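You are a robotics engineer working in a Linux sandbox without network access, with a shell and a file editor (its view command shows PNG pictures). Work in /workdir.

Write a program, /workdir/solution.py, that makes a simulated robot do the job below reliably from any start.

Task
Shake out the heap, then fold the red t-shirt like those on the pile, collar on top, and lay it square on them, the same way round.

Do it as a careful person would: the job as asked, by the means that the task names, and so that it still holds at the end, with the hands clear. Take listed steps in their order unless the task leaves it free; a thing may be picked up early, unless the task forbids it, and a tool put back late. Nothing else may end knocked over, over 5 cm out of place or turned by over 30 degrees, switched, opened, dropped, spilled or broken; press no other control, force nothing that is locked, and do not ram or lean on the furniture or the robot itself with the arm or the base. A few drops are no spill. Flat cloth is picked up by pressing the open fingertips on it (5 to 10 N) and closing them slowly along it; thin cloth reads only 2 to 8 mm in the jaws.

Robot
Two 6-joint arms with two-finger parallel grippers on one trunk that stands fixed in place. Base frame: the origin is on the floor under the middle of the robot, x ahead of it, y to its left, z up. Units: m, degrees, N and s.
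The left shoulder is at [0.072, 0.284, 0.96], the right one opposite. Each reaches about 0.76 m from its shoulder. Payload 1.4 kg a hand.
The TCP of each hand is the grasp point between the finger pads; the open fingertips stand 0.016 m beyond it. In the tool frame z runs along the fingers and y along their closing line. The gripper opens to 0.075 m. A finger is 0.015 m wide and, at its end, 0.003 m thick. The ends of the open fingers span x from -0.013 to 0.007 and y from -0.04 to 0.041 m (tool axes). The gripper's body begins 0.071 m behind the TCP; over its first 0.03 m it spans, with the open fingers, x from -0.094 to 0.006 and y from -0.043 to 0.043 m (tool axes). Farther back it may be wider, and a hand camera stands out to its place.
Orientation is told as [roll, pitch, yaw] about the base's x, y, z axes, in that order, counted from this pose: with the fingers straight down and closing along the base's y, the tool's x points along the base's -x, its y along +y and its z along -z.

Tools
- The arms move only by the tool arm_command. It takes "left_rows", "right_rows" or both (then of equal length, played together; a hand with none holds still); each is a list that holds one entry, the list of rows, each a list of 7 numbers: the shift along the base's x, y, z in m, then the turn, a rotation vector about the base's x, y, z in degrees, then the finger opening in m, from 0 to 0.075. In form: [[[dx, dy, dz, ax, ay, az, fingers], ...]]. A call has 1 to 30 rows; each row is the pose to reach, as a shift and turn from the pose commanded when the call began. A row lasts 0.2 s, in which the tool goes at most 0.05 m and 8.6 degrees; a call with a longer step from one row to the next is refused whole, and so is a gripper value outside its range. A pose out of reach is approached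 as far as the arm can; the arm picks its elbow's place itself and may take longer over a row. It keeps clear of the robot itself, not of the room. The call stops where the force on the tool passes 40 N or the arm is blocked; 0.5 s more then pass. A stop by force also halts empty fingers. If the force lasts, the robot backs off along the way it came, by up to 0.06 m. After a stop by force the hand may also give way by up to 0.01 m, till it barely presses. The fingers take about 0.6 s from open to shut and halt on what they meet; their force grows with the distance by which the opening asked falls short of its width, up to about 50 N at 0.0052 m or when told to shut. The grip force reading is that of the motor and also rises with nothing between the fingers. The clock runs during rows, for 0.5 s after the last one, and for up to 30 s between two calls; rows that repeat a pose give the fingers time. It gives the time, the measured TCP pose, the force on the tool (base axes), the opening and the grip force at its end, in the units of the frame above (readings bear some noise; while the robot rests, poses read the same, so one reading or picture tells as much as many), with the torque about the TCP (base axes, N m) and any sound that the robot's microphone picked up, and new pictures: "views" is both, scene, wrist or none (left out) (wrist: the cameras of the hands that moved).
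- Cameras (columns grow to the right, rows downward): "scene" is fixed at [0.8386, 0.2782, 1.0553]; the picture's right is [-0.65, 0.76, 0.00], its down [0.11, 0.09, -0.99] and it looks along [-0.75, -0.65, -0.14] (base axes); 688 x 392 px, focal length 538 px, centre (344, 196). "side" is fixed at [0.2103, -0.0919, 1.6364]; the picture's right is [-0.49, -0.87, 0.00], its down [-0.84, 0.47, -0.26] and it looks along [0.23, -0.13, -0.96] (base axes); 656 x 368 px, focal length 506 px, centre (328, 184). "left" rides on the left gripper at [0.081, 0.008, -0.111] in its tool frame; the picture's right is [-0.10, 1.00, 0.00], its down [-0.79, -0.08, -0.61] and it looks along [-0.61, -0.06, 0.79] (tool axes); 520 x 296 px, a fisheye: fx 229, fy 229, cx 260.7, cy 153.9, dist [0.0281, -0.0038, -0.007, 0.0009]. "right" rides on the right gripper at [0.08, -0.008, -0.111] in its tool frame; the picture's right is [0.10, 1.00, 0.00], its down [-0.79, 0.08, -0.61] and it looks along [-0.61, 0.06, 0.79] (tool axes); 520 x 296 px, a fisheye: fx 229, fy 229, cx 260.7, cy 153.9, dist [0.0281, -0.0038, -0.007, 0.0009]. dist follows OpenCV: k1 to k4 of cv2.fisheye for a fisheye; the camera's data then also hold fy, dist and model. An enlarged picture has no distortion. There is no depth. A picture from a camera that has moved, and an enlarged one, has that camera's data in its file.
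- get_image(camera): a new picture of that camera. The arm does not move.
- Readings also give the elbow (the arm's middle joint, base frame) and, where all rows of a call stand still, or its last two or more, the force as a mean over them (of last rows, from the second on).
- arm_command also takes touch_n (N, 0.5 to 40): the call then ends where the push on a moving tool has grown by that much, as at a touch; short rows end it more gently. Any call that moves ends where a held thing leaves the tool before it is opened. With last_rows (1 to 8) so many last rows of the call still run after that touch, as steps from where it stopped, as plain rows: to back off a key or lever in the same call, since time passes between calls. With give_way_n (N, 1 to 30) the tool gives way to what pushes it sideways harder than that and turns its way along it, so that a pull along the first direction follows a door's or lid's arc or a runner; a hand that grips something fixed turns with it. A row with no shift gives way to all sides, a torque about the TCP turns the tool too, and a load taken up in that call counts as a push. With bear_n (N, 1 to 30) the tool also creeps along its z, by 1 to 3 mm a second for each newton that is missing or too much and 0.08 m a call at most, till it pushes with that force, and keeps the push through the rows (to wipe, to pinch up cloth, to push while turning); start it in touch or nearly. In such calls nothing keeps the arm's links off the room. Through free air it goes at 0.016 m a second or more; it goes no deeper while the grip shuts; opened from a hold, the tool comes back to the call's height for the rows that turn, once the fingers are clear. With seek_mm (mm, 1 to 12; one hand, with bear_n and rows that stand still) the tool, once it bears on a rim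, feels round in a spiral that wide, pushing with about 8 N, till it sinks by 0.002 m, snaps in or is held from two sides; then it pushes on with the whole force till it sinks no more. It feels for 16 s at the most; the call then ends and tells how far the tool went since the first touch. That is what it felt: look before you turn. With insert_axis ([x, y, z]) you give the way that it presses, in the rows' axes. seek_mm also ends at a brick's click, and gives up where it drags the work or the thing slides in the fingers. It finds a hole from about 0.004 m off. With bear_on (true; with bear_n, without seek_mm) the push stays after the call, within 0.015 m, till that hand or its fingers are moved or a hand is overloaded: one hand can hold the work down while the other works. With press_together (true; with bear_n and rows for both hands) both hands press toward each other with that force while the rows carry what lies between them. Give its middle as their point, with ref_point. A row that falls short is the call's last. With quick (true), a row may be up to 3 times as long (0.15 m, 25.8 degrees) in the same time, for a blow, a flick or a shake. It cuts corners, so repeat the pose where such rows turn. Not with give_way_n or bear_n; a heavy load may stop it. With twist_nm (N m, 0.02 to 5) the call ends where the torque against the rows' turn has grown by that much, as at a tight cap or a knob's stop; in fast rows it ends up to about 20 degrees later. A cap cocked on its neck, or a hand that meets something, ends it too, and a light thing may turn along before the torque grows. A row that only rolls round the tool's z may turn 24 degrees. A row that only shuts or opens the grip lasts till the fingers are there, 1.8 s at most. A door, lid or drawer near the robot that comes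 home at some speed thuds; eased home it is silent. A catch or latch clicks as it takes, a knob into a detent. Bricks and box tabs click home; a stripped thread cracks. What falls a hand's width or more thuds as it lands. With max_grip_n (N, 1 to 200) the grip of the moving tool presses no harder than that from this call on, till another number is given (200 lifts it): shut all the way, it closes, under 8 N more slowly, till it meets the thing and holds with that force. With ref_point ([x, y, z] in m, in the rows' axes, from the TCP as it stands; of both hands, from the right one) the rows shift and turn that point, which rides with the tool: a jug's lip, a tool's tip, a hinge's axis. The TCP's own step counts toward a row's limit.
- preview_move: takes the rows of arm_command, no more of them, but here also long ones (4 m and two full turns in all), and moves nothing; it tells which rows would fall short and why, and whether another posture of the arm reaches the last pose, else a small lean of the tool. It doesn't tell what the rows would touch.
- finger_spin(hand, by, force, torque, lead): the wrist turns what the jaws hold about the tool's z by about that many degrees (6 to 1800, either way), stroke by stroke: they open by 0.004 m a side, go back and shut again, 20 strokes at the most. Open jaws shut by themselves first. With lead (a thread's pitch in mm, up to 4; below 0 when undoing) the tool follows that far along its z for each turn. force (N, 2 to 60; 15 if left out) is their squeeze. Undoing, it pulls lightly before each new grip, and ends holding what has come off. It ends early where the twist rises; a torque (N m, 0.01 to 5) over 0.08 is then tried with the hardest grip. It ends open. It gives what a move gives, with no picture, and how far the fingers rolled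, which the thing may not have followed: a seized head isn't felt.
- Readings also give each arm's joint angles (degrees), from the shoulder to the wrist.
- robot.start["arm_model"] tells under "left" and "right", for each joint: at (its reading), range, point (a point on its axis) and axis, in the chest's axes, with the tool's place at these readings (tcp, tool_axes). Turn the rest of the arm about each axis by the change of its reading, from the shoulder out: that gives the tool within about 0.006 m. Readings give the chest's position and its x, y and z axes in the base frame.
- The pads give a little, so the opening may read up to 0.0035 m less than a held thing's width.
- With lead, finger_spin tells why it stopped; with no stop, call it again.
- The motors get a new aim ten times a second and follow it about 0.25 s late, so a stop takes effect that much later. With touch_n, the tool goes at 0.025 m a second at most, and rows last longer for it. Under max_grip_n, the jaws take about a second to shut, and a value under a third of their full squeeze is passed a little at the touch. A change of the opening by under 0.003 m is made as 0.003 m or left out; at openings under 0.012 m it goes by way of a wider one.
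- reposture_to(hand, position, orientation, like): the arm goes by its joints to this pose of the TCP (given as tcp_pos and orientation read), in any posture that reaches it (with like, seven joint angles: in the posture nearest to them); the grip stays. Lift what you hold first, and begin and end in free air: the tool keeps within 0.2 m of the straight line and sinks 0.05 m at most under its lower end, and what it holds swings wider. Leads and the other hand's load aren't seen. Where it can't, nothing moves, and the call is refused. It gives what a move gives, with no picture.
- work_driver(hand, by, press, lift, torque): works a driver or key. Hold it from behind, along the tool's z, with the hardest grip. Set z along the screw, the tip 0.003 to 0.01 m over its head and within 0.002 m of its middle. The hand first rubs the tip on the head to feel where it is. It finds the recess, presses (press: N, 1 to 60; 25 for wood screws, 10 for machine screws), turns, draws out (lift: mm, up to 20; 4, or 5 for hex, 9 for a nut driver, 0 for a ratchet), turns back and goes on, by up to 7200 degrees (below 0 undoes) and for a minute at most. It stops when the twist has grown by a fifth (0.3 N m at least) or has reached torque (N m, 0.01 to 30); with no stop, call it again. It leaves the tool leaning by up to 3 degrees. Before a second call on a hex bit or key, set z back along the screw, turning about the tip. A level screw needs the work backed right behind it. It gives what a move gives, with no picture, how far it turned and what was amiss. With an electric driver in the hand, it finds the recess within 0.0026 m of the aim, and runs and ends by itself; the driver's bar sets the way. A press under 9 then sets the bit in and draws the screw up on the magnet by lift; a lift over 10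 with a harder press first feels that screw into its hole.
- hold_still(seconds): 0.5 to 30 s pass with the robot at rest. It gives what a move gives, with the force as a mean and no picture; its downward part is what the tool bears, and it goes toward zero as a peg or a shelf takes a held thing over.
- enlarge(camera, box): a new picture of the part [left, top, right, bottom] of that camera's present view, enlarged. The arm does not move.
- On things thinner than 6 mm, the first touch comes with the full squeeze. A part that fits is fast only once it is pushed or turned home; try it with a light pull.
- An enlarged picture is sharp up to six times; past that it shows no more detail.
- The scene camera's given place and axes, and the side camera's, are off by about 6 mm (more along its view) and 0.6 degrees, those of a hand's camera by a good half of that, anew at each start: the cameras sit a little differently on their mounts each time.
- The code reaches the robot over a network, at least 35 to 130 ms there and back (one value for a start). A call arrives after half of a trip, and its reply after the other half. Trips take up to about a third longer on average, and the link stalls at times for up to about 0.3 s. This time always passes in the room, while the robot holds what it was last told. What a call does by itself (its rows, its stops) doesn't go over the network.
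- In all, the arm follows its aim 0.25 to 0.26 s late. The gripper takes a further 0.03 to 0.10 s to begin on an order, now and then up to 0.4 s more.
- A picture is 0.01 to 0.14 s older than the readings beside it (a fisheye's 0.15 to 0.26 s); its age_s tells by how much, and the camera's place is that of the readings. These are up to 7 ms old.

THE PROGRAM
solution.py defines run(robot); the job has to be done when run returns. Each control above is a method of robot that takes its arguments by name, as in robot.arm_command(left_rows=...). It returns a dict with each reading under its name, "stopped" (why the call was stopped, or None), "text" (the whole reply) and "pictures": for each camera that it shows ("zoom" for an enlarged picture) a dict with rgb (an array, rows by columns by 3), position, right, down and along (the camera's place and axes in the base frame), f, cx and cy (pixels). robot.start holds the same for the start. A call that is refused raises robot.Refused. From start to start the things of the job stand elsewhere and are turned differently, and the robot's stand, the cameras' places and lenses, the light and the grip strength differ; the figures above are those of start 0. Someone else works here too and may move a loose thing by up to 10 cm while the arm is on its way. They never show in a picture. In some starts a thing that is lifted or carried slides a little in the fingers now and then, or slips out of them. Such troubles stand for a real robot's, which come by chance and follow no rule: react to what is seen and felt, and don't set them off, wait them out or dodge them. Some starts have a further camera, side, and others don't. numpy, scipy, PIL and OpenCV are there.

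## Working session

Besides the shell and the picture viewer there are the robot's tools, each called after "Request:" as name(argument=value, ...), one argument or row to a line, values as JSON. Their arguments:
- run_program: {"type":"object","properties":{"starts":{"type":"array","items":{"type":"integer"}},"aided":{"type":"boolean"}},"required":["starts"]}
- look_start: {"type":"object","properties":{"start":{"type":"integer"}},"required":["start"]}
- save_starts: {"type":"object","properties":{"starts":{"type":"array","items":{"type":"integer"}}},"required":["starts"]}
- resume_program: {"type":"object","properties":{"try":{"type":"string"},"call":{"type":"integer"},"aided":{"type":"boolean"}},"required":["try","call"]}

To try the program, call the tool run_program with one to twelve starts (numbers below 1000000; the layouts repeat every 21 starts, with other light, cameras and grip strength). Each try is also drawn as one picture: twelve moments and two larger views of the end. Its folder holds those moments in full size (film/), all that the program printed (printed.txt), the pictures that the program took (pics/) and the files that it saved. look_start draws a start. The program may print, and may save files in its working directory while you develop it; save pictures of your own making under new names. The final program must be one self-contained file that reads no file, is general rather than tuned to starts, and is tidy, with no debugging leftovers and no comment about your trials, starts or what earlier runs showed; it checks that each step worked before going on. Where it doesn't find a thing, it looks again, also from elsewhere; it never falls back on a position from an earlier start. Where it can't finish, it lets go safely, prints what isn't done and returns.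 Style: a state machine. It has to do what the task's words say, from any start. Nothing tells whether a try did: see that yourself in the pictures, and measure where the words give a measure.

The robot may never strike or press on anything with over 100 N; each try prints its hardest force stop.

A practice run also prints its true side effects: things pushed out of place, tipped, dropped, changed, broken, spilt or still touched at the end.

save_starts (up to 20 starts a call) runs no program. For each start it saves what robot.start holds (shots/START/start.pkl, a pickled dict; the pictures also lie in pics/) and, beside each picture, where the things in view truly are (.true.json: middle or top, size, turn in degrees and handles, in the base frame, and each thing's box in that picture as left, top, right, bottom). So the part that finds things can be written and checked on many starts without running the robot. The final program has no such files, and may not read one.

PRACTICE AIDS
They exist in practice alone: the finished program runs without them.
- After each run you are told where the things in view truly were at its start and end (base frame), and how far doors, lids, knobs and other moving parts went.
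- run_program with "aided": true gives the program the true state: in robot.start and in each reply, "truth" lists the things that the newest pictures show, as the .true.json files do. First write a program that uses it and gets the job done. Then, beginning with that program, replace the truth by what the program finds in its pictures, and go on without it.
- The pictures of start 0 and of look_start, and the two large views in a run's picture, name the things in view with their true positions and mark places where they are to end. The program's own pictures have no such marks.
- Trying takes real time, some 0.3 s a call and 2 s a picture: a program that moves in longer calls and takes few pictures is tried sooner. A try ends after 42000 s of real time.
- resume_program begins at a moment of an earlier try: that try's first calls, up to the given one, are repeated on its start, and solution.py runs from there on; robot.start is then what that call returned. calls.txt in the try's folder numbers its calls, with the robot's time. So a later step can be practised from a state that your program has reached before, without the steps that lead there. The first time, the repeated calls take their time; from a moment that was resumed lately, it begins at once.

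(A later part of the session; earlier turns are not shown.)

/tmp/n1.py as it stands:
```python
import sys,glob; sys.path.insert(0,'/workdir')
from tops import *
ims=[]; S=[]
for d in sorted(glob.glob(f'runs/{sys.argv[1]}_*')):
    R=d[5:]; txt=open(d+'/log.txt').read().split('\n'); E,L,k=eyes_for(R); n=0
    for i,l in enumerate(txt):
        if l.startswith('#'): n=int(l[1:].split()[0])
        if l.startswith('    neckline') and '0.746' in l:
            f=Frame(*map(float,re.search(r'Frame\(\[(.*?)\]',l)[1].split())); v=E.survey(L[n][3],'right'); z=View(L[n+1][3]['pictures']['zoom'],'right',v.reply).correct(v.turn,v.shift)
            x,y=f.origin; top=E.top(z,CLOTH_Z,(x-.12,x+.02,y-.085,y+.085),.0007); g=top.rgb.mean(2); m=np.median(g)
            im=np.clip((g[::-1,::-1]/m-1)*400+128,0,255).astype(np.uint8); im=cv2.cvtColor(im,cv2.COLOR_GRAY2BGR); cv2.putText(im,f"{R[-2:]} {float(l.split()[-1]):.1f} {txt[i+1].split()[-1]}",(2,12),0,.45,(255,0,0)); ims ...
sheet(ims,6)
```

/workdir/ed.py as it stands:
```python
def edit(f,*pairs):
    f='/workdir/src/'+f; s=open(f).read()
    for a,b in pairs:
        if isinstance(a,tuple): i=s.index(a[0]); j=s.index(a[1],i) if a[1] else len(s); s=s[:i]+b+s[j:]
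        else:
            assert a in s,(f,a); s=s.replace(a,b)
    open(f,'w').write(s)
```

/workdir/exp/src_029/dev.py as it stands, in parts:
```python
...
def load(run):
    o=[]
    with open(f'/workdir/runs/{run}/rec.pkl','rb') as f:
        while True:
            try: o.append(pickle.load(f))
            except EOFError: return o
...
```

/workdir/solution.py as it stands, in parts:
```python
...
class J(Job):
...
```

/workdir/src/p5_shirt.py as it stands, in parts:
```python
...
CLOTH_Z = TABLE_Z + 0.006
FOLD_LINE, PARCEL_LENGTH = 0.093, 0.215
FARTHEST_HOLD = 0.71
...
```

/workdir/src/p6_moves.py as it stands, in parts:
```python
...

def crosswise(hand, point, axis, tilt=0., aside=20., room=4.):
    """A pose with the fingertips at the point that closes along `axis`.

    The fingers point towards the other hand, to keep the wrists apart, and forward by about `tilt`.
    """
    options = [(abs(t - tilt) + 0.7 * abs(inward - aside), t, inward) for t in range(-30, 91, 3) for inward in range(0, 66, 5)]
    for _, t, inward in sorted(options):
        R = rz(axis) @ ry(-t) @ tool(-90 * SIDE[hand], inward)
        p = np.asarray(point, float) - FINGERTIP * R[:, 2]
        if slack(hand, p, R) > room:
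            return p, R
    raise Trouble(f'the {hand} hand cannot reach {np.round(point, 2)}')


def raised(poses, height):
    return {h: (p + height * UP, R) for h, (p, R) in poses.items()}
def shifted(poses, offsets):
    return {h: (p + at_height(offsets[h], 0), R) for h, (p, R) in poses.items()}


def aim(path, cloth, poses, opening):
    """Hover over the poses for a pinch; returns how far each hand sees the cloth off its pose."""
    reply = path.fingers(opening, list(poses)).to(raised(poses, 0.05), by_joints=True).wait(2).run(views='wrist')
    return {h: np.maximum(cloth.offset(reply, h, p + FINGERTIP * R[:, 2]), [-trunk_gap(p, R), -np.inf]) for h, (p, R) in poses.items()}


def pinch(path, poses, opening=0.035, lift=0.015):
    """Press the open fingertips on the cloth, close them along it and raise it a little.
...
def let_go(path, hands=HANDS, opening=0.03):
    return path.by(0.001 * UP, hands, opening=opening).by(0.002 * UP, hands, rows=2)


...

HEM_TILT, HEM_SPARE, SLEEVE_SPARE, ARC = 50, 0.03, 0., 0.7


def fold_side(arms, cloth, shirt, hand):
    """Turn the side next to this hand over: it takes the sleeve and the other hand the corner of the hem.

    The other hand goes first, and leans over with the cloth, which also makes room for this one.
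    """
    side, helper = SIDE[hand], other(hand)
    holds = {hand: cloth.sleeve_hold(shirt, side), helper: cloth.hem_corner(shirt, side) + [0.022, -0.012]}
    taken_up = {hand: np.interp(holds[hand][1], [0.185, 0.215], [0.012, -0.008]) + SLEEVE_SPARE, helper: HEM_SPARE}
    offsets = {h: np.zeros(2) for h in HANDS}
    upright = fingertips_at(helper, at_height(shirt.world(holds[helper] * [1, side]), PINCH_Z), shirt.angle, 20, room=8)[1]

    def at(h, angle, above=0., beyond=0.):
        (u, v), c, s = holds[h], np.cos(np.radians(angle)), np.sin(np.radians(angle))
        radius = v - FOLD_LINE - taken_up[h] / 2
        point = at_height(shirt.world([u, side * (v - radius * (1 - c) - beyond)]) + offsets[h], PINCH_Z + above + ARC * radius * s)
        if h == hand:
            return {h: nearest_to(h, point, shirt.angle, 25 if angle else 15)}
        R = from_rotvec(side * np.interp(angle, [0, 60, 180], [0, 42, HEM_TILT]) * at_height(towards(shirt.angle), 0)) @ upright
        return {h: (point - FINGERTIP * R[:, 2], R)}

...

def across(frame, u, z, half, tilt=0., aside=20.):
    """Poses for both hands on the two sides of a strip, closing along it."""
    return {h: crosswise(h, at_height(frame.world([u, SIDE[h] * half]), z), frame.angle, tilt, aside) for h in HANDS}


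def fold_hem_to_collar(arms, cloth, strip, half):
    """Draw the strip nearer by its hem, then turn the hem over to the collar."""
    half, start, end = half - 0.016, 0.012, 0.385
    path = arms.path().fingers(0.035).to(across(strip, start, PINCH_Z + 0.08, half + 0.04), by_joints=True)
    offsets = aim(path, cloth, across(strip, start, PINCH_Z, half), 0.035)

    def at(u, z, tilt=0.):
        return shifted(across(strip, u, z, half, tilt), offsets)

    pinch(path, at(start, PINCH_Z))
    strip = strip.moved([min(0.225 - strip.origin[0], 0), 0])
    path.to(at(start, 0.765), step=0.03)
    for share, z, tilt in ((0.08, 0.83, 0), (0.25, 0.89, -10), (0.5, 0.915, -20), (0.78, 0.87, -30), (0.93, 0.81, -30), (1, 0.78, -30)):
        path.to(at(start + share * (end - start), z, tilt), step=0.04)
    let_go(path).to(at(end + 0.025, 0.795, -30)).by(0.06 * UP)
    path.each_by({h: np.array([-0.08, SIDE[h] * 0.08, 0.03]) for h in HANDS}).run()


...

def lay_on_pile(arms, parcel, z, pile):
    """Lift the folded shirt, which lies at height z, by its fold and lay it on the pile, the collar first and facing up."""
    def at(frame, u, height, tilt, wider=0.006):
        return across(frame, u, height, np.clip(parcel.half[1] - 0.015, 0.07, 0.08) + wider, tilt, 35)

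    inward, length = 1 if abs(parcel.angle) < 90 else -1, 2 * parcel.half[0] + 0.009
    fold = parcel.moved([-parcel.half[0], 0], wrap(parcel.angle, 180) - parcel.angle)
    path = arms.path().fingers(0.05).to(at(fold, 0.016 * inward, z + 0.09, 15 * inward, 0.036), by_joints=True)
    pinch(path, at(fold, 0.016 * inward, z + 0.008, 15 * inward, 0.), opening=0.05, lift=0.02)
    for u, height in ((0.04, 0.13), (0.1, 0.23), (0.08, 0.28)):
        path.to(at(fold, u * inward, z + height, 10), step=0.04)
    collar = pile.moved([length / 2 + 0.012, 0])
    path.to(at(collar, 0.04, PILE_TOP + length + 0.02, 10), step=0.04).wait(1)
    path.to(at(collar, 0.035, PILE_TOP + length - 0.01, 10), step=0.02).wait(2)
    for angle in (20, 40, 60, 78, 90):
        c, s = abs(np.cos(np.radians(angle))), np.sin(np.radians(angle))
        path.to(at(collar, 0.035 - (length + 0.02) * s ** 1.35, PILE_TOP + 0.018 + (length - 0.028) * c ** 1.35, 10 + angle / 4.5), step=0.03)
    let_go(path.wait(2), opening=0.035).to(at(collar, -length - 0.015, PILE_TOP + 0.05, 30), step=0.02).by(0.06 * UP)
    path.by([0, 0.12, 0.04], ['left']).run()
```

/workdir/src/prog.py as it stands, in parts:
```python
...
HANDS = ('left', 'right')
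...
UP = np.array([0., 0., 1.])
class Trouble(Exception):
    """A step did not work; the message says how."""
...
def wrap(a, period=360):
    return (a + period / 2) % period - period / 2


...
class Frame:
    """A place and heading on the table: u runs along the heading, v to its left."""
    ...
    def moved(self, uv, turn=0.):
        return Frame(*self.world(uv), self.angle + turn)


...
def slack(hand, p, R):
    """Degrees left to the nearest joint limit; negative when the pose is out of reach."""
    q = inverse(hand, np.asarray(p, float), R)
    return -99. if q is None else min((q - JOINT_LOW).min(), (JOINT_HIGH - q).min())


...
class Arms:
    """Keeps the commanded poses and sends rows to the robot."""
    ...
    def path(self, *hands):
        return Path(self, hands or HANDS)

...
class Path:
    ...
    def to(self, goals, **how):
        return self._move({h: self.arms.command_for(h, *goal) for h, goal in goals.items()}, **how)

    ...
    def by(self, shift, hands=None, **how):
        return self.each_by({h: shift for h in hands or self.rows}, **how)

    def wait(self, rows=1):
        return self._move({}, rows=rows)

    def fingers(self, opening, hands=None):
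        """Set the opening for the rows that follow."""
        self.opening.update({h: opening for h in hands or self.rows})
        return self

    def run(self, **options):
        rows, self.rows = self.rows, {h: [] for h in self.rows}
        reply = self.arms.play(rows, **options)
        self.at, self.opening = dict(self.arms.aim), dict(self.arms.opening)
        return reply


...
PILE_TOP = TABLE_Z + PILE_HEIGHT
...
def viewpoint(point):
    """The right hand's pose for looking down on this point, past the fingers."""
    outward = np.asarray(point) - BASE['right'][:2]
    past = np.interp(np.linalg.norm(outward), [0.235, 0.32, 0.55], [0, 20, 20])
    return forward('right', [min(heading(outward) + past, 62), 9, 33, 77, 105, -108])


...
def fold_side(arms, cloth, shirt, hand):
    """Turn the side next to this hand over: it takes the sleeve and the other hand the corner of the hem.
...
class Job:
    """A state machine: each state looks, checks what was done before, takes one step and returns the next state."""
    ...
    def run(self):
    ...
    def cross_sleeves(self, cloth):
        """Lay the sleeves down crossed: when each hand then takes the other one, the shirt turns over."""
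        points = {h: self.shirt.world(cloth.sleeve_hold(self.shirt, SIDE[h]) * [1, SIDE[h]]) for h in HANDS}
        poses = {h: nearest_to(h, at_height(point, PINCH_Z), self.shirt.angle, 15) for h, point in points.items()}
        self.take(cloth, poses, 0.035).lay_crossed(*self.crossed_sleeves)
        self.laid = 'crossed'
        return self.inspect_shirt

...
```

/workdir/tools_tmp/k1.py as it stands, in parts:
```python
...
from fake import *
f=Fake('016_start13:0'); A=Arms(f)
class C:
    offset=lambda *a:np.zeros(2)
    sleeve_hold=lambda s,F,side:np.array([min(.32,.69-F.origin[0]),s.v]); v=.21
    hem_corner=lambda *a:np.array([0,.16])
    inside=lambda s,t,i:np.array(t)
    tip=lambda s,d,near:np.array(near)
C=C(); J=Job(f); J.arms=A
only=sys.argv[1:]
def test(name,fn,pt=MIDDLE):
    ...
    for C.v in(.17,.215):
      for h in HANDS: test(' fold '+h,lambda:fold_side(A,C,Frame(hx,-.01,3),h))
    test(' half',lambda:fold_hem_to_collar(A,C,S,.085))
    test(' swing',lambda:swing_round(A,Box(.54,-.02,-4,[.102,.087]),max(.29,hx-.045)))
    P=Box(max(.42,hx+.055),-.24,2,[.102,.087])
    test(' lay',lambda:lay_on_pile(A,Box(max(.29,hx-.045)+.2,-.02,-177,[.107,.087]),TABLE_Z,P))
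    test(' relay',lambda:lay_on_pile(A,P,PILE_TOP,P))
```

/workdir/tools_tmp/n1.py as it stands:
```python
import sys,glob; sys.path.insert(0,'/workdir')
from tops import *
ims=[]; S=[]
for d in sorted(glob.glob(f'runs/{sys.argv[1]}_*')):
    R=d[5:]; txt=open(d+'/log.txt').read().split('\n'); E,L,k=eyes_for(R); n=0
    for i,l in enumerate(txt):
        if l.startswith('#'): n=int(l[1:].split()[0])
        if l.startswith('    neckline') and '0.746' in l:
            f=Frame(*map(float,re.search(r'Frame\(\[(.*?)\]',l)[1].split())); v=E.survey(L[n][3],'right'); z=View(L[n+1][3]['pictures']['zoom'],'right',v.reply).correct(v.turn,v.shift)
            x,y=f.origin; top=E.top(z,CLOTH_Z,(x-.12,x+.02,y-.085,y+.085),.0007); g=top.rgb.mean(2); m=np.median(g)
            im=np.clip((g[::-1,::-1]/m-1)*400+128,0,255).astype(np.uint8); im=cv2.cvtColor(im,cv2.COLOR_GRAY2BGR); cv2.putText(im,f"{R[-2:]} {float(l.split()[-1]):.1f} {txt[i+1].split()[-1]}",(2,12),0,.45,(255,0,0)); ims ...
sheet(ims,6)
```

View /workdir/view/a.jpg

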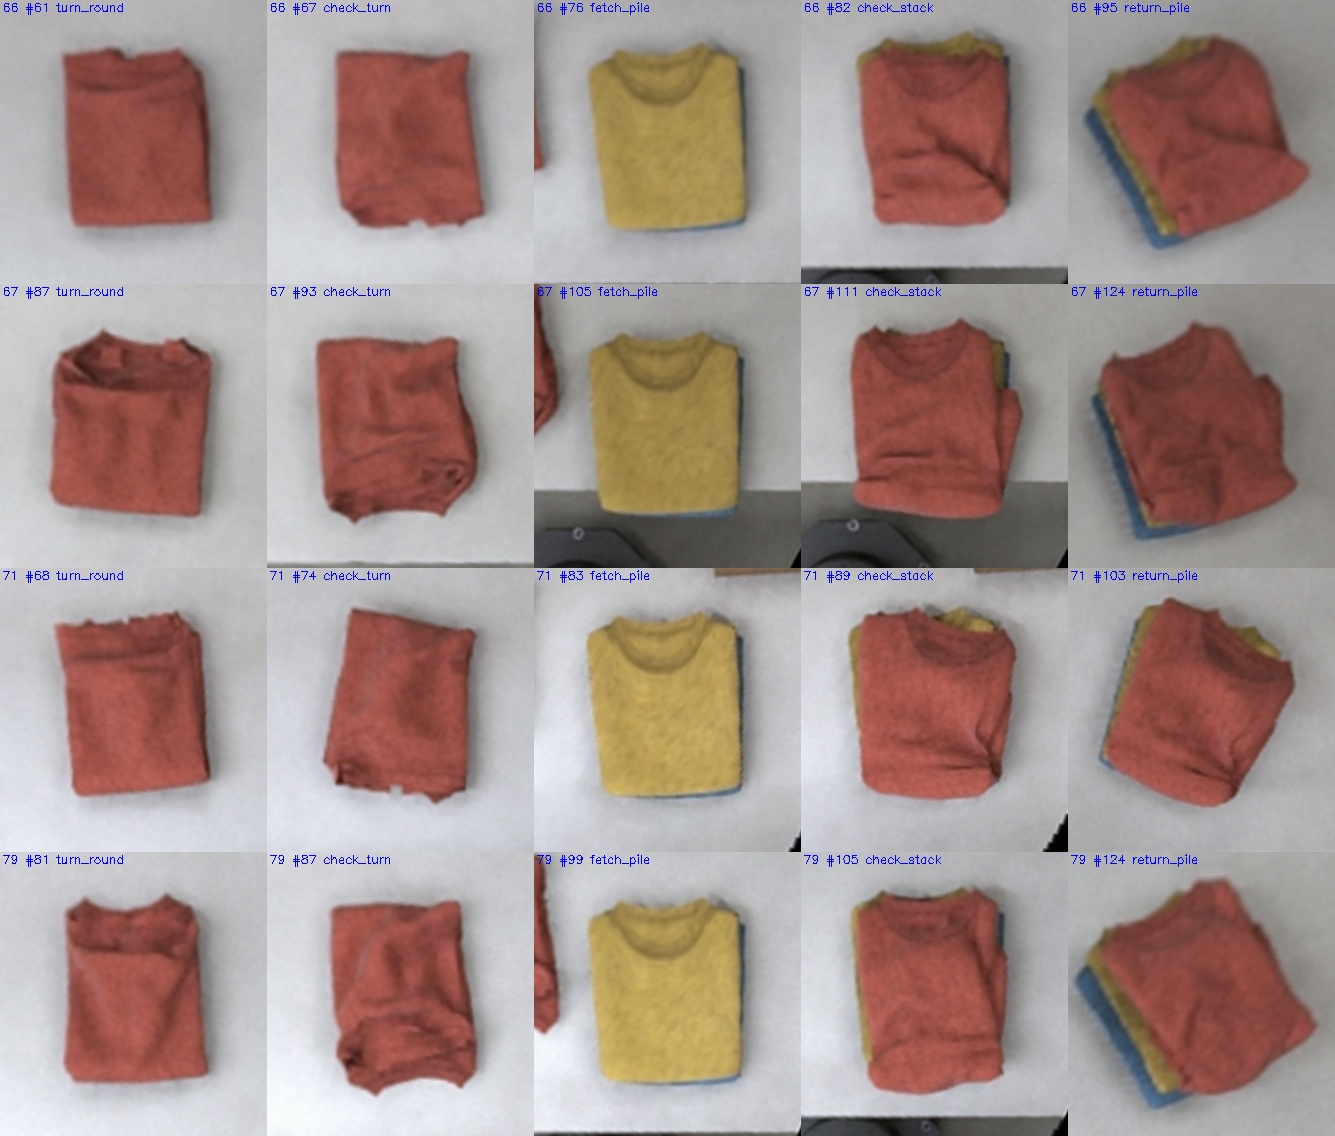

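View /workdir/runs/029_start66/film.png

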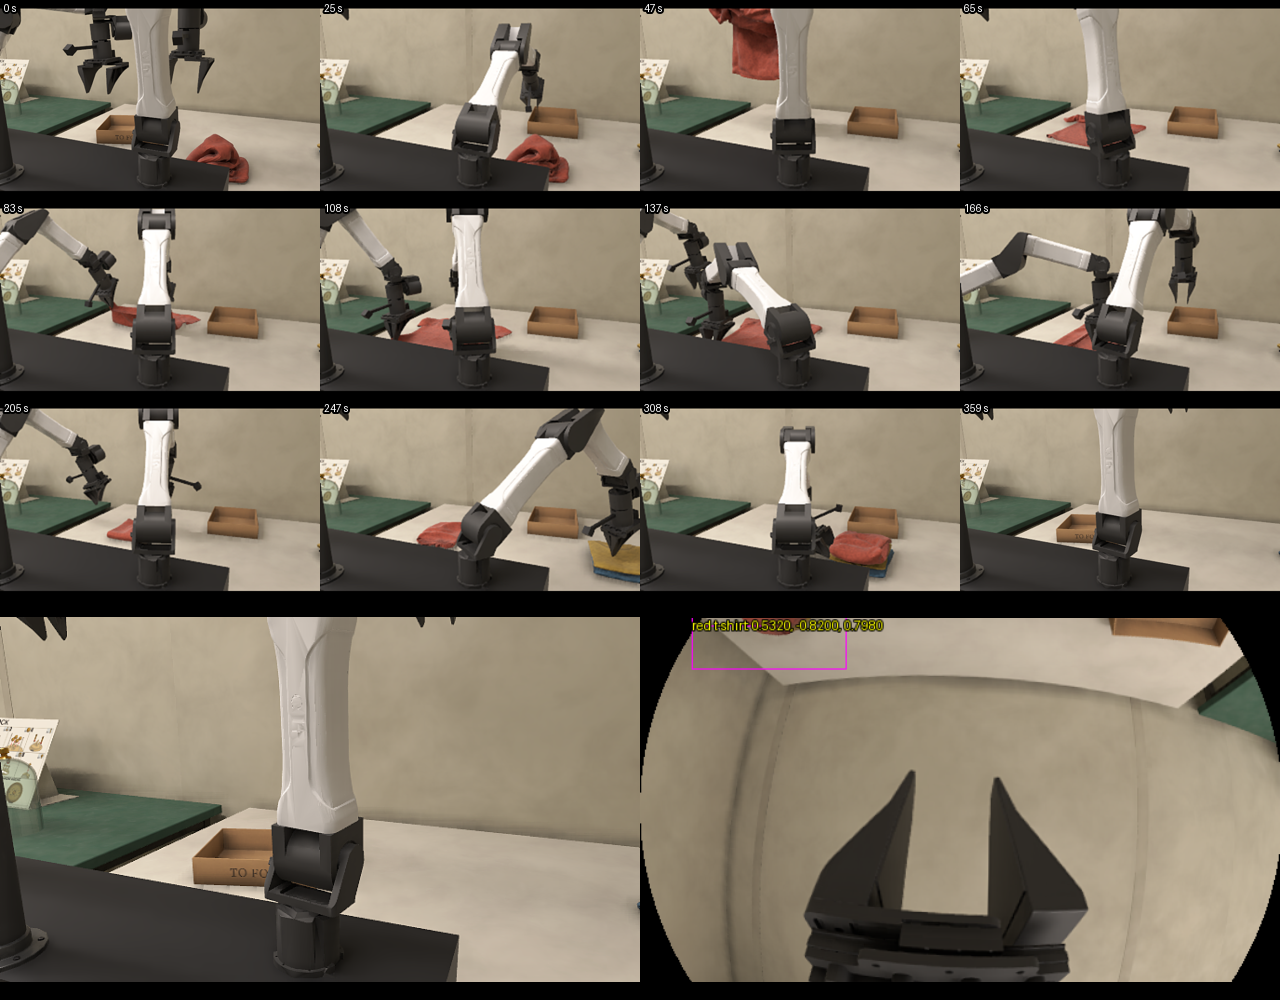

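```bash
cd /workdir; python3 - <<'EOF'
import sys; sys.path.insert(0,'/workdir/src')
from dev import *
L=load('029_start66')
for t in L[82][3]['truth']: print(t)
for t in L[76][3]['truth']: print(t)
EOF
tail -5 runs/029_start66/printed.txt
```

```text
{'name': 'red t-shirt', 'centre': [0.404, -0.231, 0.799], 'corners': [[0.503, -0.31, 0.789], [0.501, -0.142, 0.793], [0.311, -0.167, 0.806], [0.326, -0.309, 0.826]], 'top_z': 0.83, 'own_corners': [[0.511, -0.18, 0.791], [0.49, -0.278, 0.792], [0.436, -0.261, 0.796], [0.435, -0.157, 0.791]], 'lies_open': 0.24, 'neck': [0.512, -0.231, 0.789]}
{'name': 'red t-shirt', 'centre': [0.495, 0.025, 0.755], 'corners': [[0.585, -0.055, 0.767], [0.591, 0.102, 0.751], [0.392, 0.087, 0.748], [0.396, -0.07, 0.751]], 'top_z': 0.787, 'own_corners': [[0.384, 0.032, 0.742], [0.39, -0.011, 0.742], [0.479, 0.005, 0.759], [0.466, 0.087, 0.752]], 'lies_open': 0.23, 'neck': [0.397, 0.012, 0.742]}
```

```bash
cd /workdir; for f in runs/029_*/log.txt; do grep -B2 'face_up' $f | grep -v '^--' | tr '\n' ' ' | sed -E 's/ +flaw Frame\(\[[^]]*\]\)/\n/g; s/np.float64//g; s/neckline \. \. Frame\([^)]*\) 0.746//g' | sed "s/^/${f:14:2} /" ; echo; done | grep half; python3 /tmp/n1.py 029
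```

```text
63  half 0.157 neck [ 0.396 -0.003] sleeves [(0.2), (0.188)] None      -> 3.1060367     face_up False true True 
64  half 0.156 neck [0.417 0.006] sleeves [(0.206), (0.243)] None      -> 3.6493552     face_up False true False 
66  half 0.154 neck [0.408 0.007] sleeves [(0.195), (0.182)] None      -> 4.016832     face_up False true False 
67  half 0.158 neck [ 0.419 -0.003] sleeves [(0.212), (0.236)] None      -> 12.124103     face_up True true True
67  half 0.158 neck [0.399 0.007] sleeves [(0.205), (0.187)] None      -> 3.2379324     face_up False true False 
70  half 0.158 neck [0.419 0.001] sleeves [(0.211), (0.239)] None      -> 10.772969     face_up True true True
70  half 0.157 neck [0.417 0.006] sleeves [(0.199), (0.241)] None      -> 3.7242703     face_up False true False 
71  half 0.153 neck [0.405 0.013] sleeves [(0.204), (0.187)] None      -> 3.7032678     face_up False true False 
73  half 0.155 neck [0.409 0.008] sleeves [(0.195), (0.237)] None      -> 4.0405073     face_up False true False 
75  half 0.163 neck [0.421 0.009] sleeves [(0.25), (0.227)] None      -> 3.6414704     face_up False true False 
76  half 0.156 neck [0.409 0.004] sleeves [(0.219), (0.186)] None      -> 9.631816     face_up True true True
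76  half 0.152 neck [0.408 0.015] sleeves [(0.189), (0.185)] None      -> 3.3871558     face_up False true False 
77  half 0.154 neck [0.41  0.002] sleeves [(0.201), (0.241)] None      -> 5.9316792     face_up False true False 
79  half 0.157 neck [ 0.415 -0.003] sleeves [(0.203), (0.231)] None      -> 10.643681     face_up True true True
79  half 0.158 neck [ 0.421 -0.001] sleeves [(0.204), (0.182)] None      -> 4.3478317     face_up False true False 
81  half 0.153 neck [ 0.395 -0.003] sleeves [(0.183), (0.21)] None      -> 11.663409     face_up True true True 
```

View /workdir/view/a.jpg

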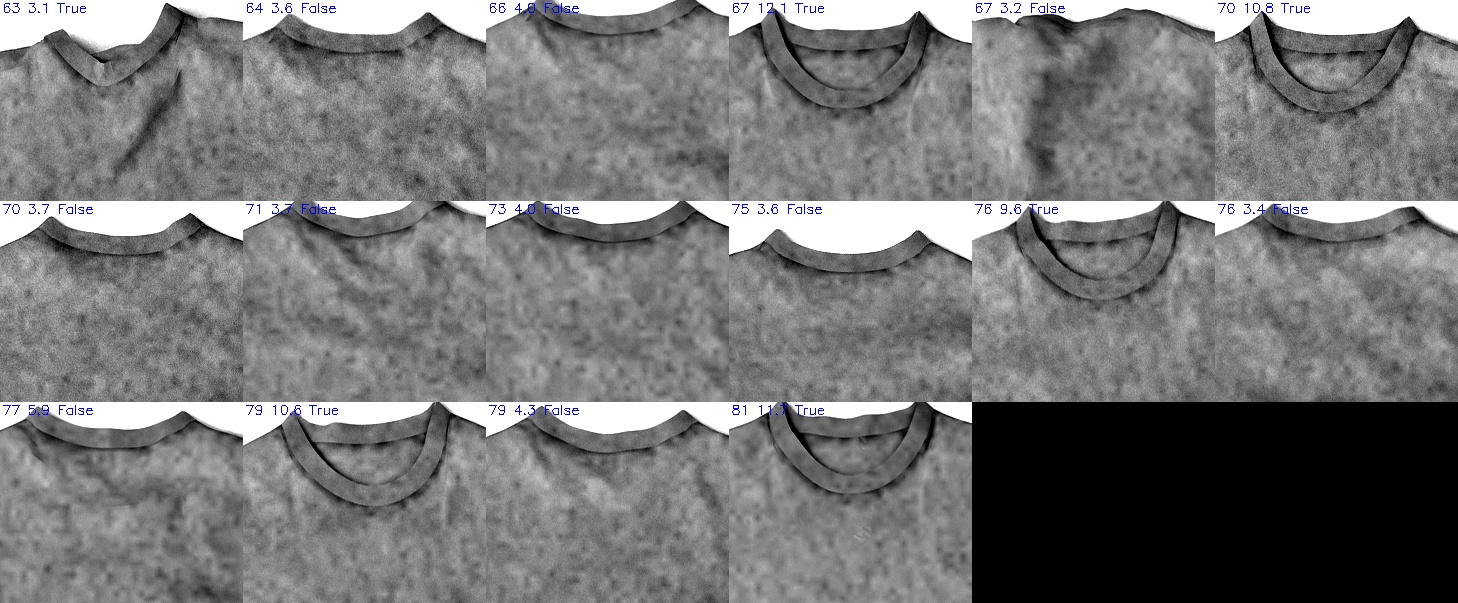

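```bash
cd /workdir; for s in 64 66 67 70 71 73 75 76 77 79; do f=runs/029_start$s/log.txt; echo "-- $s"; grep -E 'widths|find_parcel|find_stack|: the |: a |starting|^[a-z_]+: ' $f | sed -E 's/ +/ /g; s/find_parcel \. \. //' | cut -c1-150 | uniq | head -14; done
```

```text
-- 64
 widths 1 [0.082, 0.084, 0.084, 0.085, 0.09, 0.094]
 widths 1 [0.083, 0.086, 0.086, 0.083, 0.083, 0.085]
 widths -1 [0.085, 0.085, 0.08, 0.08, 0.077, 0.077]
#49 t164.4 9s | l [0.29 0.068 0.774] F[-1 1 2] w35.0 g0 | r [ 0.297 -0.061 0.786] F[ 1 -1 0] w35.0 g0 right hand out of reach, approached as far as th
fold_in_half: right hand out of reach, approached as far as the arm can: row 3 (row 3: the arm would meet the other arm; short by 0.013 m and 0.0 degr
 widths 1 [0.083, 0.086, 0.086, 0.084, 0.085, 0.085]
 widths -1 [0.085, 0.083, 0.08, 0.08, 0.077, 0.077]
#55 t176.8 2s | l [0.291 0.071 0.808] F[1 0 0] w35.0 g0 | r [ 0.293 -0.066 0.808] F[-2 -2 0] w35.0 g0 right hand out of reach, approached as far as th
fold_in_half: right hand out of reach, approached as far as the arm can: row 1 (row 1: the arm would meet the other arm; short by 0.003 m and 0.0 degr
 widths 1 [0.084, 0.086, 0.087, 0.085, 0.085, 0.087]
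 widths -1 [0.083, 0.082, 0.082, 0.079, 0.076, 0.075]
#61 t189.3 2s | l [0.291 0.07 0.808] F[ 1 -1 1] w35.0 g0 | r [ 0.289 -0.068 0.809] F[-1 -2 1] w35.0 g0 right hand out of reach, approached as far as t
fold_in_half: right hand out of reach, approached as far as the arm can: row 1 (row 1: the arm would meet the other arm; short by 0.006 m and 0.0 degr
 widths 1 [0.084, 0.086, 0.084, 0.083, 0.083, 0.085]
-- 66
 widths 1 [0.071, 0.073, 0.073, 0.071, 0.071, 0.072]
 widths 1 [0.08, 0.08, 0.079, 0.075, 0.071, 0.068]
 widths -1 [0.083, 0.086, 0.087, 0.088, 0.086, 0.089]
 0.740 -> Box([0.544 0.003 2.186] [0.199 0.162])
 0.740 -> Box([ 0.487 0.025 91.648] [0.157 0.199])
 0.740 -> Box([ 0.486 0.025 91.918] [0.156 0.199])
 0.782 -> Box([ 0.411 -0.226 91.278] [0.168 0.196])
 find_stack . . -> Box([ 0.418 -0.227 4.295] [0.212 0.167])
 find_stack . . -> Box([ 0.416 -0.528 81.785] [0.169 0.205])
 find_stack . . -> Box([ 0.54 -0.813 23.308] [0.198 0.183])
-- 67
 widths 1 [0.087, 0.091, 0.092, 0.092, 0.1, 0.108]
 widths 1 [0.09, 0.093, 0.092, 0.091, 0.097, 0.104]
 widths -1 [0.092, 0.091, 0.091, 0.088, 0.083, 0.084]
 0.740 -> Box([ 0.543 0.006 85.713] [0.179 0.202])
 0.740 -> Box([ 0.51 -0.014 2.407] [0.203 0.181])
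 0.740 -> Box([ 0.51 -0.013 2.551] [0.204 0.18 ])
 0.782 -> Box([ 0.417 -0.246 0.63 ] [0.22 0.188])
 find_stack . . -> Box([ 0.416 -0.242 2.035] [0.223 0.181])
 find_stack . . -> Box([ 0.421 -0.529 89.882] [0.18 0.222])
 find_stack . . -> Box([ 0.552 -0.809 16.764] [0.213 0.185])
-- 70
 widths 1 [0.076, 0.077, 0.077, 0.074, 0.078, 0.08]
 widths 1 [0.08, 0.078, 0.077, 0.071, 0.073, 0.075]
 widths -1 [0.083, 0.083, 0.083, 0.082, 0.079, 0.078]
#78 t256.9 3s | l [0.294 0.082 0.808] F[-2 2 0] w35.0 g0 | r [ 0.29 -0.053 0.807] F[-2 -2 0] w35.0 g0 left hand out of reach, approached as far as the
fold_in_half: left hand out of reach, approached as far as the arm can: row 1 (row 1: the arm would meet the other arm; short by 0.003 m and 0.0 degre
 widths 1 [0.08, 0.079, 0.077, 0.07, 0.071, 0.074]
 widths -1 [0.082, 0.082, 0.083, 0.082, 0.079, 0.079]
#84 t269.3 3s | l [0.294 0.081 0.803] F[-2 1 1] w35.0 g0 | r [ 0.295 -0.049 0.793] F[0 0 2] w35.0 g0 left hand out of reach, approached as far as the 
fold_in_half: left hand out of reach, approached as far as the arm can: row 2 (row 2: the arm would meet the other arm; short by 0.013 m and 0.0 degre
 widths 1 [0.079, 0.078, 0.077, 0.07, 0.071, 0.074]
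 widths -1 [0.083, 0.082, 0.083, 0.083, 0.079, 0.079]
#90 t281.7 3s | l [0.295 0.079 0.801] F[-3 3 2] w35.0 g0 | r [ 0.295 -0.051 0.793] F[1 0 1] w35.0 g0 left hand out of reach, approached as far as the 
fold_in_half: left hand out of reach, approached as far as the arm can: row 2 (row 2: the arm would meet the other arm; short by 0.012 m and 0.0 degre
 widths 1 [0.08, 0.079, 0.077, 0.071, 0.071, 0.074]
-- 71
 widths 1 [0.069, 0.069, 0.071, 0.071, 0.073, 0.076]
 widths 1 [0.078, 0.078, 0.078, 0.077, 0.075, 0.072]
 widths -1 [0.079, 0.08, 0.079, 0.08, 0.08, 0.081]
#59 t204.5 26s | l [0.231 0.05 0.777] F[ 2 -1 -3] w4.6 g7 | r [ 0.251 -0.085 0.776] F[ 3 0 -1] w2.2 g59 right hand out of reach, approached as far as 
fold_in_half: right hand out of reach, approached as far as the arm can: row 2 (row 2: the arm would meet the other arm; short by 0.01 m and 0.0 degre
 widths 1 [0.079, 0.079, 0.078, 0.077, 0.074, 0.073]
 widths -1 [0.082, 0.082, 0.082, 0.082, 0.081, 0.082]
 0.740 -> Box([0.53 0.006 4.955] [0.197 0.158])
 0.740 -> Box([ 0.49 0.037 80.306] [0.151 0.199])
 0.740 -> Box([ 0.489 0.038 80.36 ] [0.151 0.199])
 0.782 -> Box([ 0.415 -0.236 87.711] [0.174 0.208])
 find_stack . . -> Box([ 0.417 -0.237 89.805] [0.175 0.213])
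 find_stack . . -> Box([ 0.416 -0.401 82.975] [0.174 0.212])
 find_stack . . -> Box([ 0.382 -0.659 67.749] [0.173 0.207])
-- 73
 widths 1 [0.077, 0.08, 0.082, 0.083, 0.086, 0.089]
 widths 1 [0.084, 0.085, 0.085, 0.084, 0.082, 0.08]
 widths -1 [0.08, 0.087, 0.085, 0.083, 0.078, 0.077]
 0.740 -> Box([0.535 0.002 5.597] [0.197 0.158])
 0.740 -> Box([ 0.527 0.045 85.206] [0.157 0.194])
 0.740 -> Box([ 0.527 0.045 85.251] [0.157 0.194])
 0.782 -> Box([ 0.439 -0.242 85.855] [0.156 0.213])
 0.782 -> Box([ 0.433 -0.22 -1.043] [0.217 0.168])
 find_stack . . -> Box([ 0.433 -0.225 83.529] [0.186 0.219])
 find_stack . . -> Box([ 0.441 -0.449 3.079] [0.22 0.184])
 find_stack . . -> Box([ 0.467 -0.553 84.369] [0.179 0.212])
 find_stack . . -> Box([ 0.529 -0.788 -2.182] [0.197 0.171])
 find_stack . . -> Box([ 0.532 -0.798 -4.998] [0.196 0.169])
-- 75
 widths 1 [0.073, 0.079, 0.083, 0.085, 0.085, 0.085]
fold_right: the shirt is not where it was seen
#64 t200.6 5s | l [ 0.343 -0.063 0.91 ] F[0 2 1] w25.3 g0 | r [ 0.581 -0.208 0.907] F[-1 1 1] w27.0 g0 stopped in row 3 (right hand): the force on the
fold_right: stopped in row 3 (right hand): the force on the tool passed its limit at 40 N (the readings are from after the stop); the commanded pose i
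 widths 1 [0.08, 0.079, 0.081, 0.083, 0.082, 0.081]
 widths 1 [0.085, 0.08, 0.078, 0.077, 0.076, 0.076]
 widths -1 [0.087, 0.085, 0.083, 0.08, 0.075, 0.069]
#77 t243.1 3s | l [0.306 0.055 0.802] F[-1 2 1] w35.0 g0 | r [ 0.311 -0.074 0.805] F[-2 -3 1] w35.0 g0 right hand out of reach, approached as far as t
fold_in_half: right hand out of reach, approached as far as the arm can: row 1 (row 1: the arm would meet the other arm; short by 0.005 m and 0.0 degr
 widths 1 [0.084, 0.081, 0.078, 0.076, 0.076, 0.075]
 widths -1 [0.087, 0.085, 0.083, 0.08, 0.076, 0.07]
#83 t255.2 3s | l [0.31 0.053 0.807] F[ 2 -1 -1] w35.0 g0 | r [ 0.318 -0.078 0.806] F[-3 -4 0] w35.0 g0 right hand out of reach, approached as far as 
fold_in_half: right hand out of reach, approached as far as the arm can: row 1 (row 1: the arm would meet the other arm; short by 0.004 m and 0.0 degr
 widths 1 [0.083, 0.08, 0.078, 0.075, 0.075, 0.073]
-- 76
 widths 1 [0.069, 0.072, 0.073, 0.071, 0.066, 0.068]
 widths 1 [0.08, 0.082, 0.082, 0.08, 0.072, 0.068]
 widths -1 [0.082, 0.079, 0.077, 0.075, 0.074, 0.076]
#97 t327.4 3s | l [0.286 0.061 0.807] F[-2 2 0] w35.1 g0 | r [ 0.291 -0.075 0.809] F[ 0 -1 0] w35.1 g0 left hand out of reach, approached as far as th
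fold_in_half: left hand out of reach, approached as far as the arm can: row 1 (row 1: the arm would meet the other arm; short by 0.003 m and 0.0 degre
 widths 1 [0.08, 0.083, 0.082, 0.08, 0.073, 0.069]
 widths -1 [0.082, 0.078, 0.076, 0.075, 0.073, 0.076]
#103 t340.4 6s | l [0.289 0.053 0.772] F[0 0 2] w35.1 g0 | r [ 0.294 -0.075 0.783] F[ 0 -1 2] w35.1 g0 right hand out of reach, approached as far as t
fold_in_half: right hand out of reach, approached as far as the arm can: row 3 (row 3: the arm would meet the other arm; short by 0.012 m and 0.0 degr
 widths 1 [0.08, 0.082, 0.082, 0.08, 0.072, 0.069]
 widths -1 [0.082, 0.078, 0.076, 0.074, 0.073, 0.075]
#109 t354.0 13s | l [0.285 0.055 0.76 ] F[-2 4 11] w34.8 g0 | r [ 0.296 -0.078 0.76 ] F[ 0 -4 9] w34.8 g0 right hand out of reach, approached as far a
fold_in_half: right hand out of reach, approached as far as the arm can: row 6 (row 6: the arm would meet the other arm; short by 0.003 m and 0.0 degr
 widths 1 [0.082, 0.083, 0.083, 0.081, 0.073, 0.07]
-- 77
fold_left: the shirt is not where it was seen
 widths 1 [0.072, 0.072, 0.072, 0.067, 0.06, 0.061]
#65 t228.8 66s | l [ 0.263 -0.044 0.789] F[ 1 -3 0] w2.4 g58 | r [ 0.542 -0.006 0.879] F[-7 -5 0] w2.7 g16 right hand out of reach, approached as far 
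fold_right: right hand out of reach, approached as far as the arm can: row 9 (row 9: the arm would meet the other arm; short by 0.007 m and 1.0 degree
starting over a sleeve is turned in
-- 79
 widths 1 [0.077, 0.077, 0.079, 0.076, 0.076, 0.076]
 widths 1 [0.086, 0.086, 0.088, 0.084, 0.08, 0.078]
 widths -1 [0.086, 0.084, 0.084, 0.082, 0.074, 0.079]
 0.740 -> Box([ 0.547 -0.021 2.392] [0.205 0.155])
 0.740 -> Box([ 0.486 -0.01 5.578] [0.21 0.157])
 0.740 -> Box([ 0.486 -0.01 5.453] [0.21 0.157])
 0.782 -> Box([ 0.406 -0.245 6.168] [0.223 0.165])
 find_stack . . -> Box([ 0.406 -0.243 4.697] [0.225 0.166])
 find_stack . . -> Box([ 0.438 -0.363 26.812] [0.224 0.165])
 find_stack . . -> Box([ 0.551 -0.633 89.148] [0.169 0.212])
 find_stack . . -> Box([ 0.609 -0.829 31.219] [0.221 0.195])
```

```bash
cd /workdir; cat > /tmp/ed30c.py <<'EOF'
import sys; sys.path.insert(0,'/workdir')
from ed import edit
edit('p5_shirt.py',
('FOLD_LINE, PARCEL_LENGTH = 0.093, 0.215','FOLD_LINE, PARCEL_LENGTH = 0.091, 0.22'))
edit('p6_moves.py',
('''HEM_TILT, HEM_SPARE, SLEEVE_SPARE, ARC = 50, 0.03, 0., 0.7


''',''),
('[0.012, -0.008]) + SLEEVE_SPARE, helper: HEM_SPARE}','[0.026, 0.006]), helper: 0.042}'),
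('ARC * radius','0.7 * radius'),('[0, 42, HEM_TILT]','[0, 42, 50]'),
('def across(frame, u, z, half, tilt=0., aside=20.):','def across(frame, u, z, half, tilt=0.):'),
('frame.angle, tilt, aside) for h in HANDS}','frame.angle, tilt) for h in HANDS}'),
('def crosswise(hand, point, axis, tilt=0., aside=20., room=4.):','def crosswise(hand, point, axis, tilt=0.):'),
('abs(inward - aside)','abs(inward - 35)'),
('''        if slack(hand, p, R) > room:
            return p, R
    raise Trouble(f'the {hand} hand cannot reach {np.round(point, 2)}')


def raised''','''        if slack(hand, p, R) > 4:
            return p, R
    raise Trouble(f'the {hand} hand cannot reach {np.round(point, 2)}')


def raised'''),
('def fold_hem_to_collar(arms, cloth, strip, half):','def fold_hem_to_collar(arms, cloth, strip, half, table_edge):'),
('''    half, start, end = half - 0.016, 0.012, 0.385
''','''    half, start = max(half - 0.016, 0.07), max(0.012, table_edge + 0.025 - strip.origin[0])
    end = 0.365 - start
'''),
(('def lay_on_pile(',None),'''LAY = dict(opening=0.05, inset=0.016, tilt=30, comb=False)


def lay_on_pile(arms, cloth, parcel, z, pile):
    """Lift the folded shirt, which lies at height z, by its fold and lay it on the pile, the collar first and facing up."""
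    def at(frame, u, height, tilt, wider=0.006):
        return shifted(across(frame, u, height, np.clip(parcel.half[1] - 0.012, 0.07, 0.08) + wider, tilt), offsets)

    inward, length = 1 if abs(parcel.angle) < 90 else -1, 2 * parcel.half[0] + 0.009
    fold = parcel.moved([-parcel.half[0], 0], wrap(parcel.angle, 180) - parcel.angle)
    offsets, inset = {h: np.zeros(2) for h in HANDS}, LAY['inset'] * inward
    path = arms.path().fingers(LAY['opening']).to(at(fold, inset, z + 0.09, 15 * inward, 0.036), by_joints=True)
    offsets = aim(path, cloth, at(fold, inset, z + 0.008, 15 * inward, 0.), LAY['opening'])
    pinch(path, at(fold, inset, z + 0.008, 15 * inward, 0.), opening=LAY['opening'], lift=0.02)
    for u, height in ((0.04, 0.13), (0.1, 0.23), (0.08, 0.28)):
        path.to(at(fold, u * inward, z + height, 10), step=0.04)
    collar = pile.moved([length / 2 + 0.012, 0])
    path.to(at(collar, 0.04, PILE_TOP + length + 0.02, 10), step=0.04).wait(1)
    path.to(at(collar, 0.035, PILE_TOP + length - 0.01, 10), step=0.02).wait(2)
    for angle in (20, 40, 60, 78, 90):
        c, s = abs(np.cos(np.radians(angle))), np.sin(np.radians(angle))
        path.to(at(collar, 0.035 - (length + 0.02) * s ** 1.35, PILE_TOP + 0.018 + (length - 0.028) * c ** 1.35,
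                   10 + angle / 90 * (LAY['tilt'] - 10)), step=0.03)
    let_go(path.wait(2), opening=0.035)
    if LAY['comb']:
        path.to(at(collar, -length - 0.025, PILE_TOP + 0.028, LAY['tilt']), step=0.015)
    path.to(at(collar, -length - (0.03 if LAY['comb'] else 0.015), PILE_TOP + 0.05, LAY['tilt']), step=0.02).by(0.06 * UP)
    path.by([0, 0.12, 0.04], ['left']).run()
'''))
EOF
python3 /tmp/ed30c.py; python3 build.py
python3 - <<'EOF'
s=open('/tmp/k1.py').read()
s=s.replace("A=Arms(f)","J=Job(f); A=J.arms").replace("C=C(); J=Job(f); J.arms=A","C=C()")
s=s.replace("fold_hem_to_collar(A,C,S,.085)","fold_hem_to_collar(A,C,S,.085,e)").replace("lay_on_pile(A,","lay_on_pile(A,C,")
s=s.replace("only=sys.argv[1:]","only=[a for a in sys.argv[1:] if '=' not in a]\nfor a in sys.argv[1:]:\n    if '=' in a: exec(a)")
s=s.replace("Frame(hx,-.01,3),h))","Frame(hx,Y0,A0),h))").replace("class C:","Y0,A0=-.01,3\nclass C:")
open('/tmp/k1.py','w').write(s)
EOF
python3 /tmp/k1.py 2>&1 | cut -c1-220
```

```text
hem_x 0.27
 fling t 25  bad 0 [] []
 cross t 31  bad 0 [] []
 draw t 18  bad 0 [] []
 swap t 27  bad 0 [] []
 heap t 28  bad 0 [] []
 sleeves t 26  bad 0 [] []
 diag t 25  bad 0 [] []
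 fold left t 29  bad 0 [] []
 fold right t 28  bad 0 [] []
 fold left t 30  bad 0 [] []
 fold right t 29  bad 0 [] []
 half t 17  bad 0 [] []
 swing t 22  bad 0 [] []
 lay t 23  bad 0 [] []
 relay t 22  bad 0 [] []
hem_x 0.27
 fling t 25  bad 0 [] []
 cross t 31  bad 0 [] []
 draw t 18  bad 0 [] []
 swap t 27  bad 0 [] []
 heap t 28  bad 0 [] []
 sleeves t 26  bad 0 [] []
 diag t 25  bad 0 [] []
 fold left t 29  bad 0 [] []
 fold right t 28  bad 0 [] []
 fold left t 30  bad 0 [] []
 fold right t 29  bad 0 [] []
 half t 17  bad 0 [] []
 swing t 22  bad 0 [] []
 lay t 23  bad 0 [] []
 relay t 22  bad 0 [] []
hem_x 0.315
 fling t 25  bad 0 [] []
 cross t 31  bad 0 [] []
 draw t 18  bad 0 [] []
 swap t 27  bad 0 [] []
 heap t 28  bad 0 [] []
 sleeves t 26  bad 0 [] []
 diag t 25  bad 0 [] []
 fold left t 29  bad 0 [] []
 fold right t 28  bad 0 [] []
 fold left t 30  bad 0 [] []
 fold right t 30  bad 0 [] []
 half t 18  bad 0 [] []
 swing t 22  bad 0 [] []
 lay t 23  bad 0 [] []
 relay t 22  bad 0 [] []
hem_x 0.365
 fling t 24  bad 0 [] []
 cross t 31  bad 0 [] []
 draw t 17  bad 0 [] []
 swap t 27  bad 0 [] []
 heap t 28  bad 0 [] []
 sleeves t 26  bad 0 [] []
 diag t 26  bad 0 [] []
 fold left t 28  bad 0 [] []
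 fold right t 29  bad 0 [] []
 fold left t 29  bad 0 [] []
 fold right t 30  bad 0 [] []
 half t 18  bad 0 [] []
 swing t 22  bad 0 [] []
 lay t 23  bad 0 [] []
 relay t 22  bad 0 [] []
hem_x 0.39
 fling t 24  bad 0 [] []
 cross t 31  bad 0 [] []
 draw t 17  bad 0 [] []
 swap t 27  bad 0 [] []
 heap t 28  bad 0 [] []
 sleeves t 27  bad 0 [] []
 diag t 26  bad 0 [] []
 fold left t 29  bad 0 [] []
 fold right t 29  bad 0 [] []
 fold left t 29  bad 0 [] []
 fold right t 29  bad 0 [] []
 half t 18  bad 0 [] []
 swing t 22  bad 0 [] []
 lay t 23  bad 0 [] []
 relay t 23  bad 0 [] []
```

```bash
cd /workdir; cat > /tmp/k6.py <<'EOF'
import sys; sys.argv=sys.argv[:1]+sys.argv[1:]; sys.path.insert(0,'/tmp')
from k1 import *
import k1,fake
rng=np.random.default_rng(1); res={}
gaps=[]
_g=fake.arm_gap
def ag(G): v=_g(G); gaps.append(v); return v
fake.arm_gap=ag
def t(name,fn):
    if only and not any(o in name for o in only): return
    A.path().to({'left':ASIDE['left'],'right':viewpoint(MIDDLE)},by_joints=True,opening=0.).run(); gaps.clear(); f.bad=[]; f.close=[]; e=''
    try: fn()
    except Exception as x: e=repr(x)[:80]
    res.setdefault(name,[]).append((round(min(gaps,default=9),3),len(f.bad),e,info,[c for c in f.close]))
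for i in range(14):
    for h in HANDS: A.joint_errors[h]=rng.normal(size=9)@ERROR_PATTERNS
    e=rng.choice([.2,.25,.3,.35,.4]); J.eyes.corner=np.array([e,.35]); hx=J.hem_x+.008; y=rng.normal()*.02; a=rng.normal()*4; info=(e,round(y,3),round(a))
    C.v=rng.uniform(.17,.225)
    for h in HANDS: t('fold '+h,lambda:fold_side(A,C,Frame(hx,y,a),h))
    t('half',lambda:fold_hem_to_collar(A,C,Frame(hx,y,a),.085,e))
    P=Box(max(.42,e+.08),-.24,2,[.102,.087])
    t('lay',lambda:lay_on_pile(A,C,Box(max(.29,e-.02)+.2,y,-180+2*a,[.107,.085]),TABLE_Z,P))
    t('cross',lambda:(setattr(J,'shirt',Frame(hx,y,a)),J.cross_sleeves(C)))
for k,v in res.items():
    v.sort(key=lambda r:r[0]); print(k,[r[0] for r in v]); 
    for r in v:
        if r[1] or r[2] or r[4]: print('   ',r)
EOF
python3 /tmp/k6.py 2>&1 | cut -c1-250
```

```text
fold left [np.float64(0.039), np.float64(0.061), np.float64(0.065), np.float64(0.069), np.float64(0.069), np.float64(0.072), np.float64(0.073), np.float64(0.075), np.float64(0.078), np.float64(0.082), np.float64(0.083), np.float64(0.088), np.float64(
    (np.float64(0.061), 0, '', (np.float64(0.2), 0.036, -1), ['call 446 arm 0.067@0 body 0.010@3r', 'call 447 arm 0.078@9 body 0.010@8r', 'call 448 arm 0.101@0 body 0.009@5r', 'call 449 arm 0.126@6 body 0.009@0r', 'call 450 arm 0.125@0 body 0.009@0r'
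    (np.float64(0.075), 0, '', (np.float64(0.25), 0.025, 4), ['call 275 arm 0.083@0 body 0.008@5r', 'call 276 arm 0.095@9 body 0.008@4r', 'call 277 arm 0.118@0 body 0.012@0r', 'call 278 arm 0.152@6 body 0.013@0r', 'call 279 arm 0.150@0 body 0.013@0r'
fold right [np.float64(0.049), np.float64(0.068), np.float64(0.068), np.float64(0.068), np.float64(0.068), np.float64(0.074), np.float64(0.076), np.float64(0.089), np.float64(0.09), np.float64(0.093), np.float64(0.093), np.float64(0.098), np.float64(
    (np.float64(0.068), 0, '', (np.float64(0.25), -0.025, -3), ['call 45 arm 0.071@0 body -0.002@4l', 'call 46 arm 0.079@9 body -0.003@8l', 'call 47 arm 0.101@0 body 0.007@5l', 'call 48 arm 0.138@6 body 0.007@0l', 'call 49 arm 0.135@0 body 0.007@0l',
    (np.float64(0.068), 0, '', (np.float64(0.25), -0.025, 2), ['call 181 arm 0.074@0 body 0.012@4l', 'call 182 arm 0.085@9 body 0.012@8l', 'call 183 arm 0.106@0 body 0.012@5l', 'call 184 arm 0.116@6 body 0.012@0l', 'call 185 arm 0.113@0 body 0.012@0l
half [np.float64(0.107), np.float64(0.108), np.float64(0.109), np.float64(0.111), np.float64(0.114), np.float64(0.117), np.float64(0.118), np.float64(0.118), np.float64(0.119), np.float64(0.122), np.float64(0.124), np.float64(0.124), np.float64(0.127
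lay [np.float64(0.108), np.float64(0.113), np.float64(0.113), np.float64(0.114), np.float64(0.115), np.float64(0.119), np.float64(0.122), np.float64(0.122), np.float64(0.124), np.float64(0.125), np.float64(0.126), np.float64(0.131), np.float64(0.134)
cross [np.float64(0.089), np.float64(0.094), np.float64(0.095), np.float64(0.096), np.float64(0.101), np.float64(0.105), np.float64(0.11), np.float64(0.112), np.float64(0.14), np.float64(0.148), np.float64(0.148), np.float64(0.149), np.float64(0.152)
```

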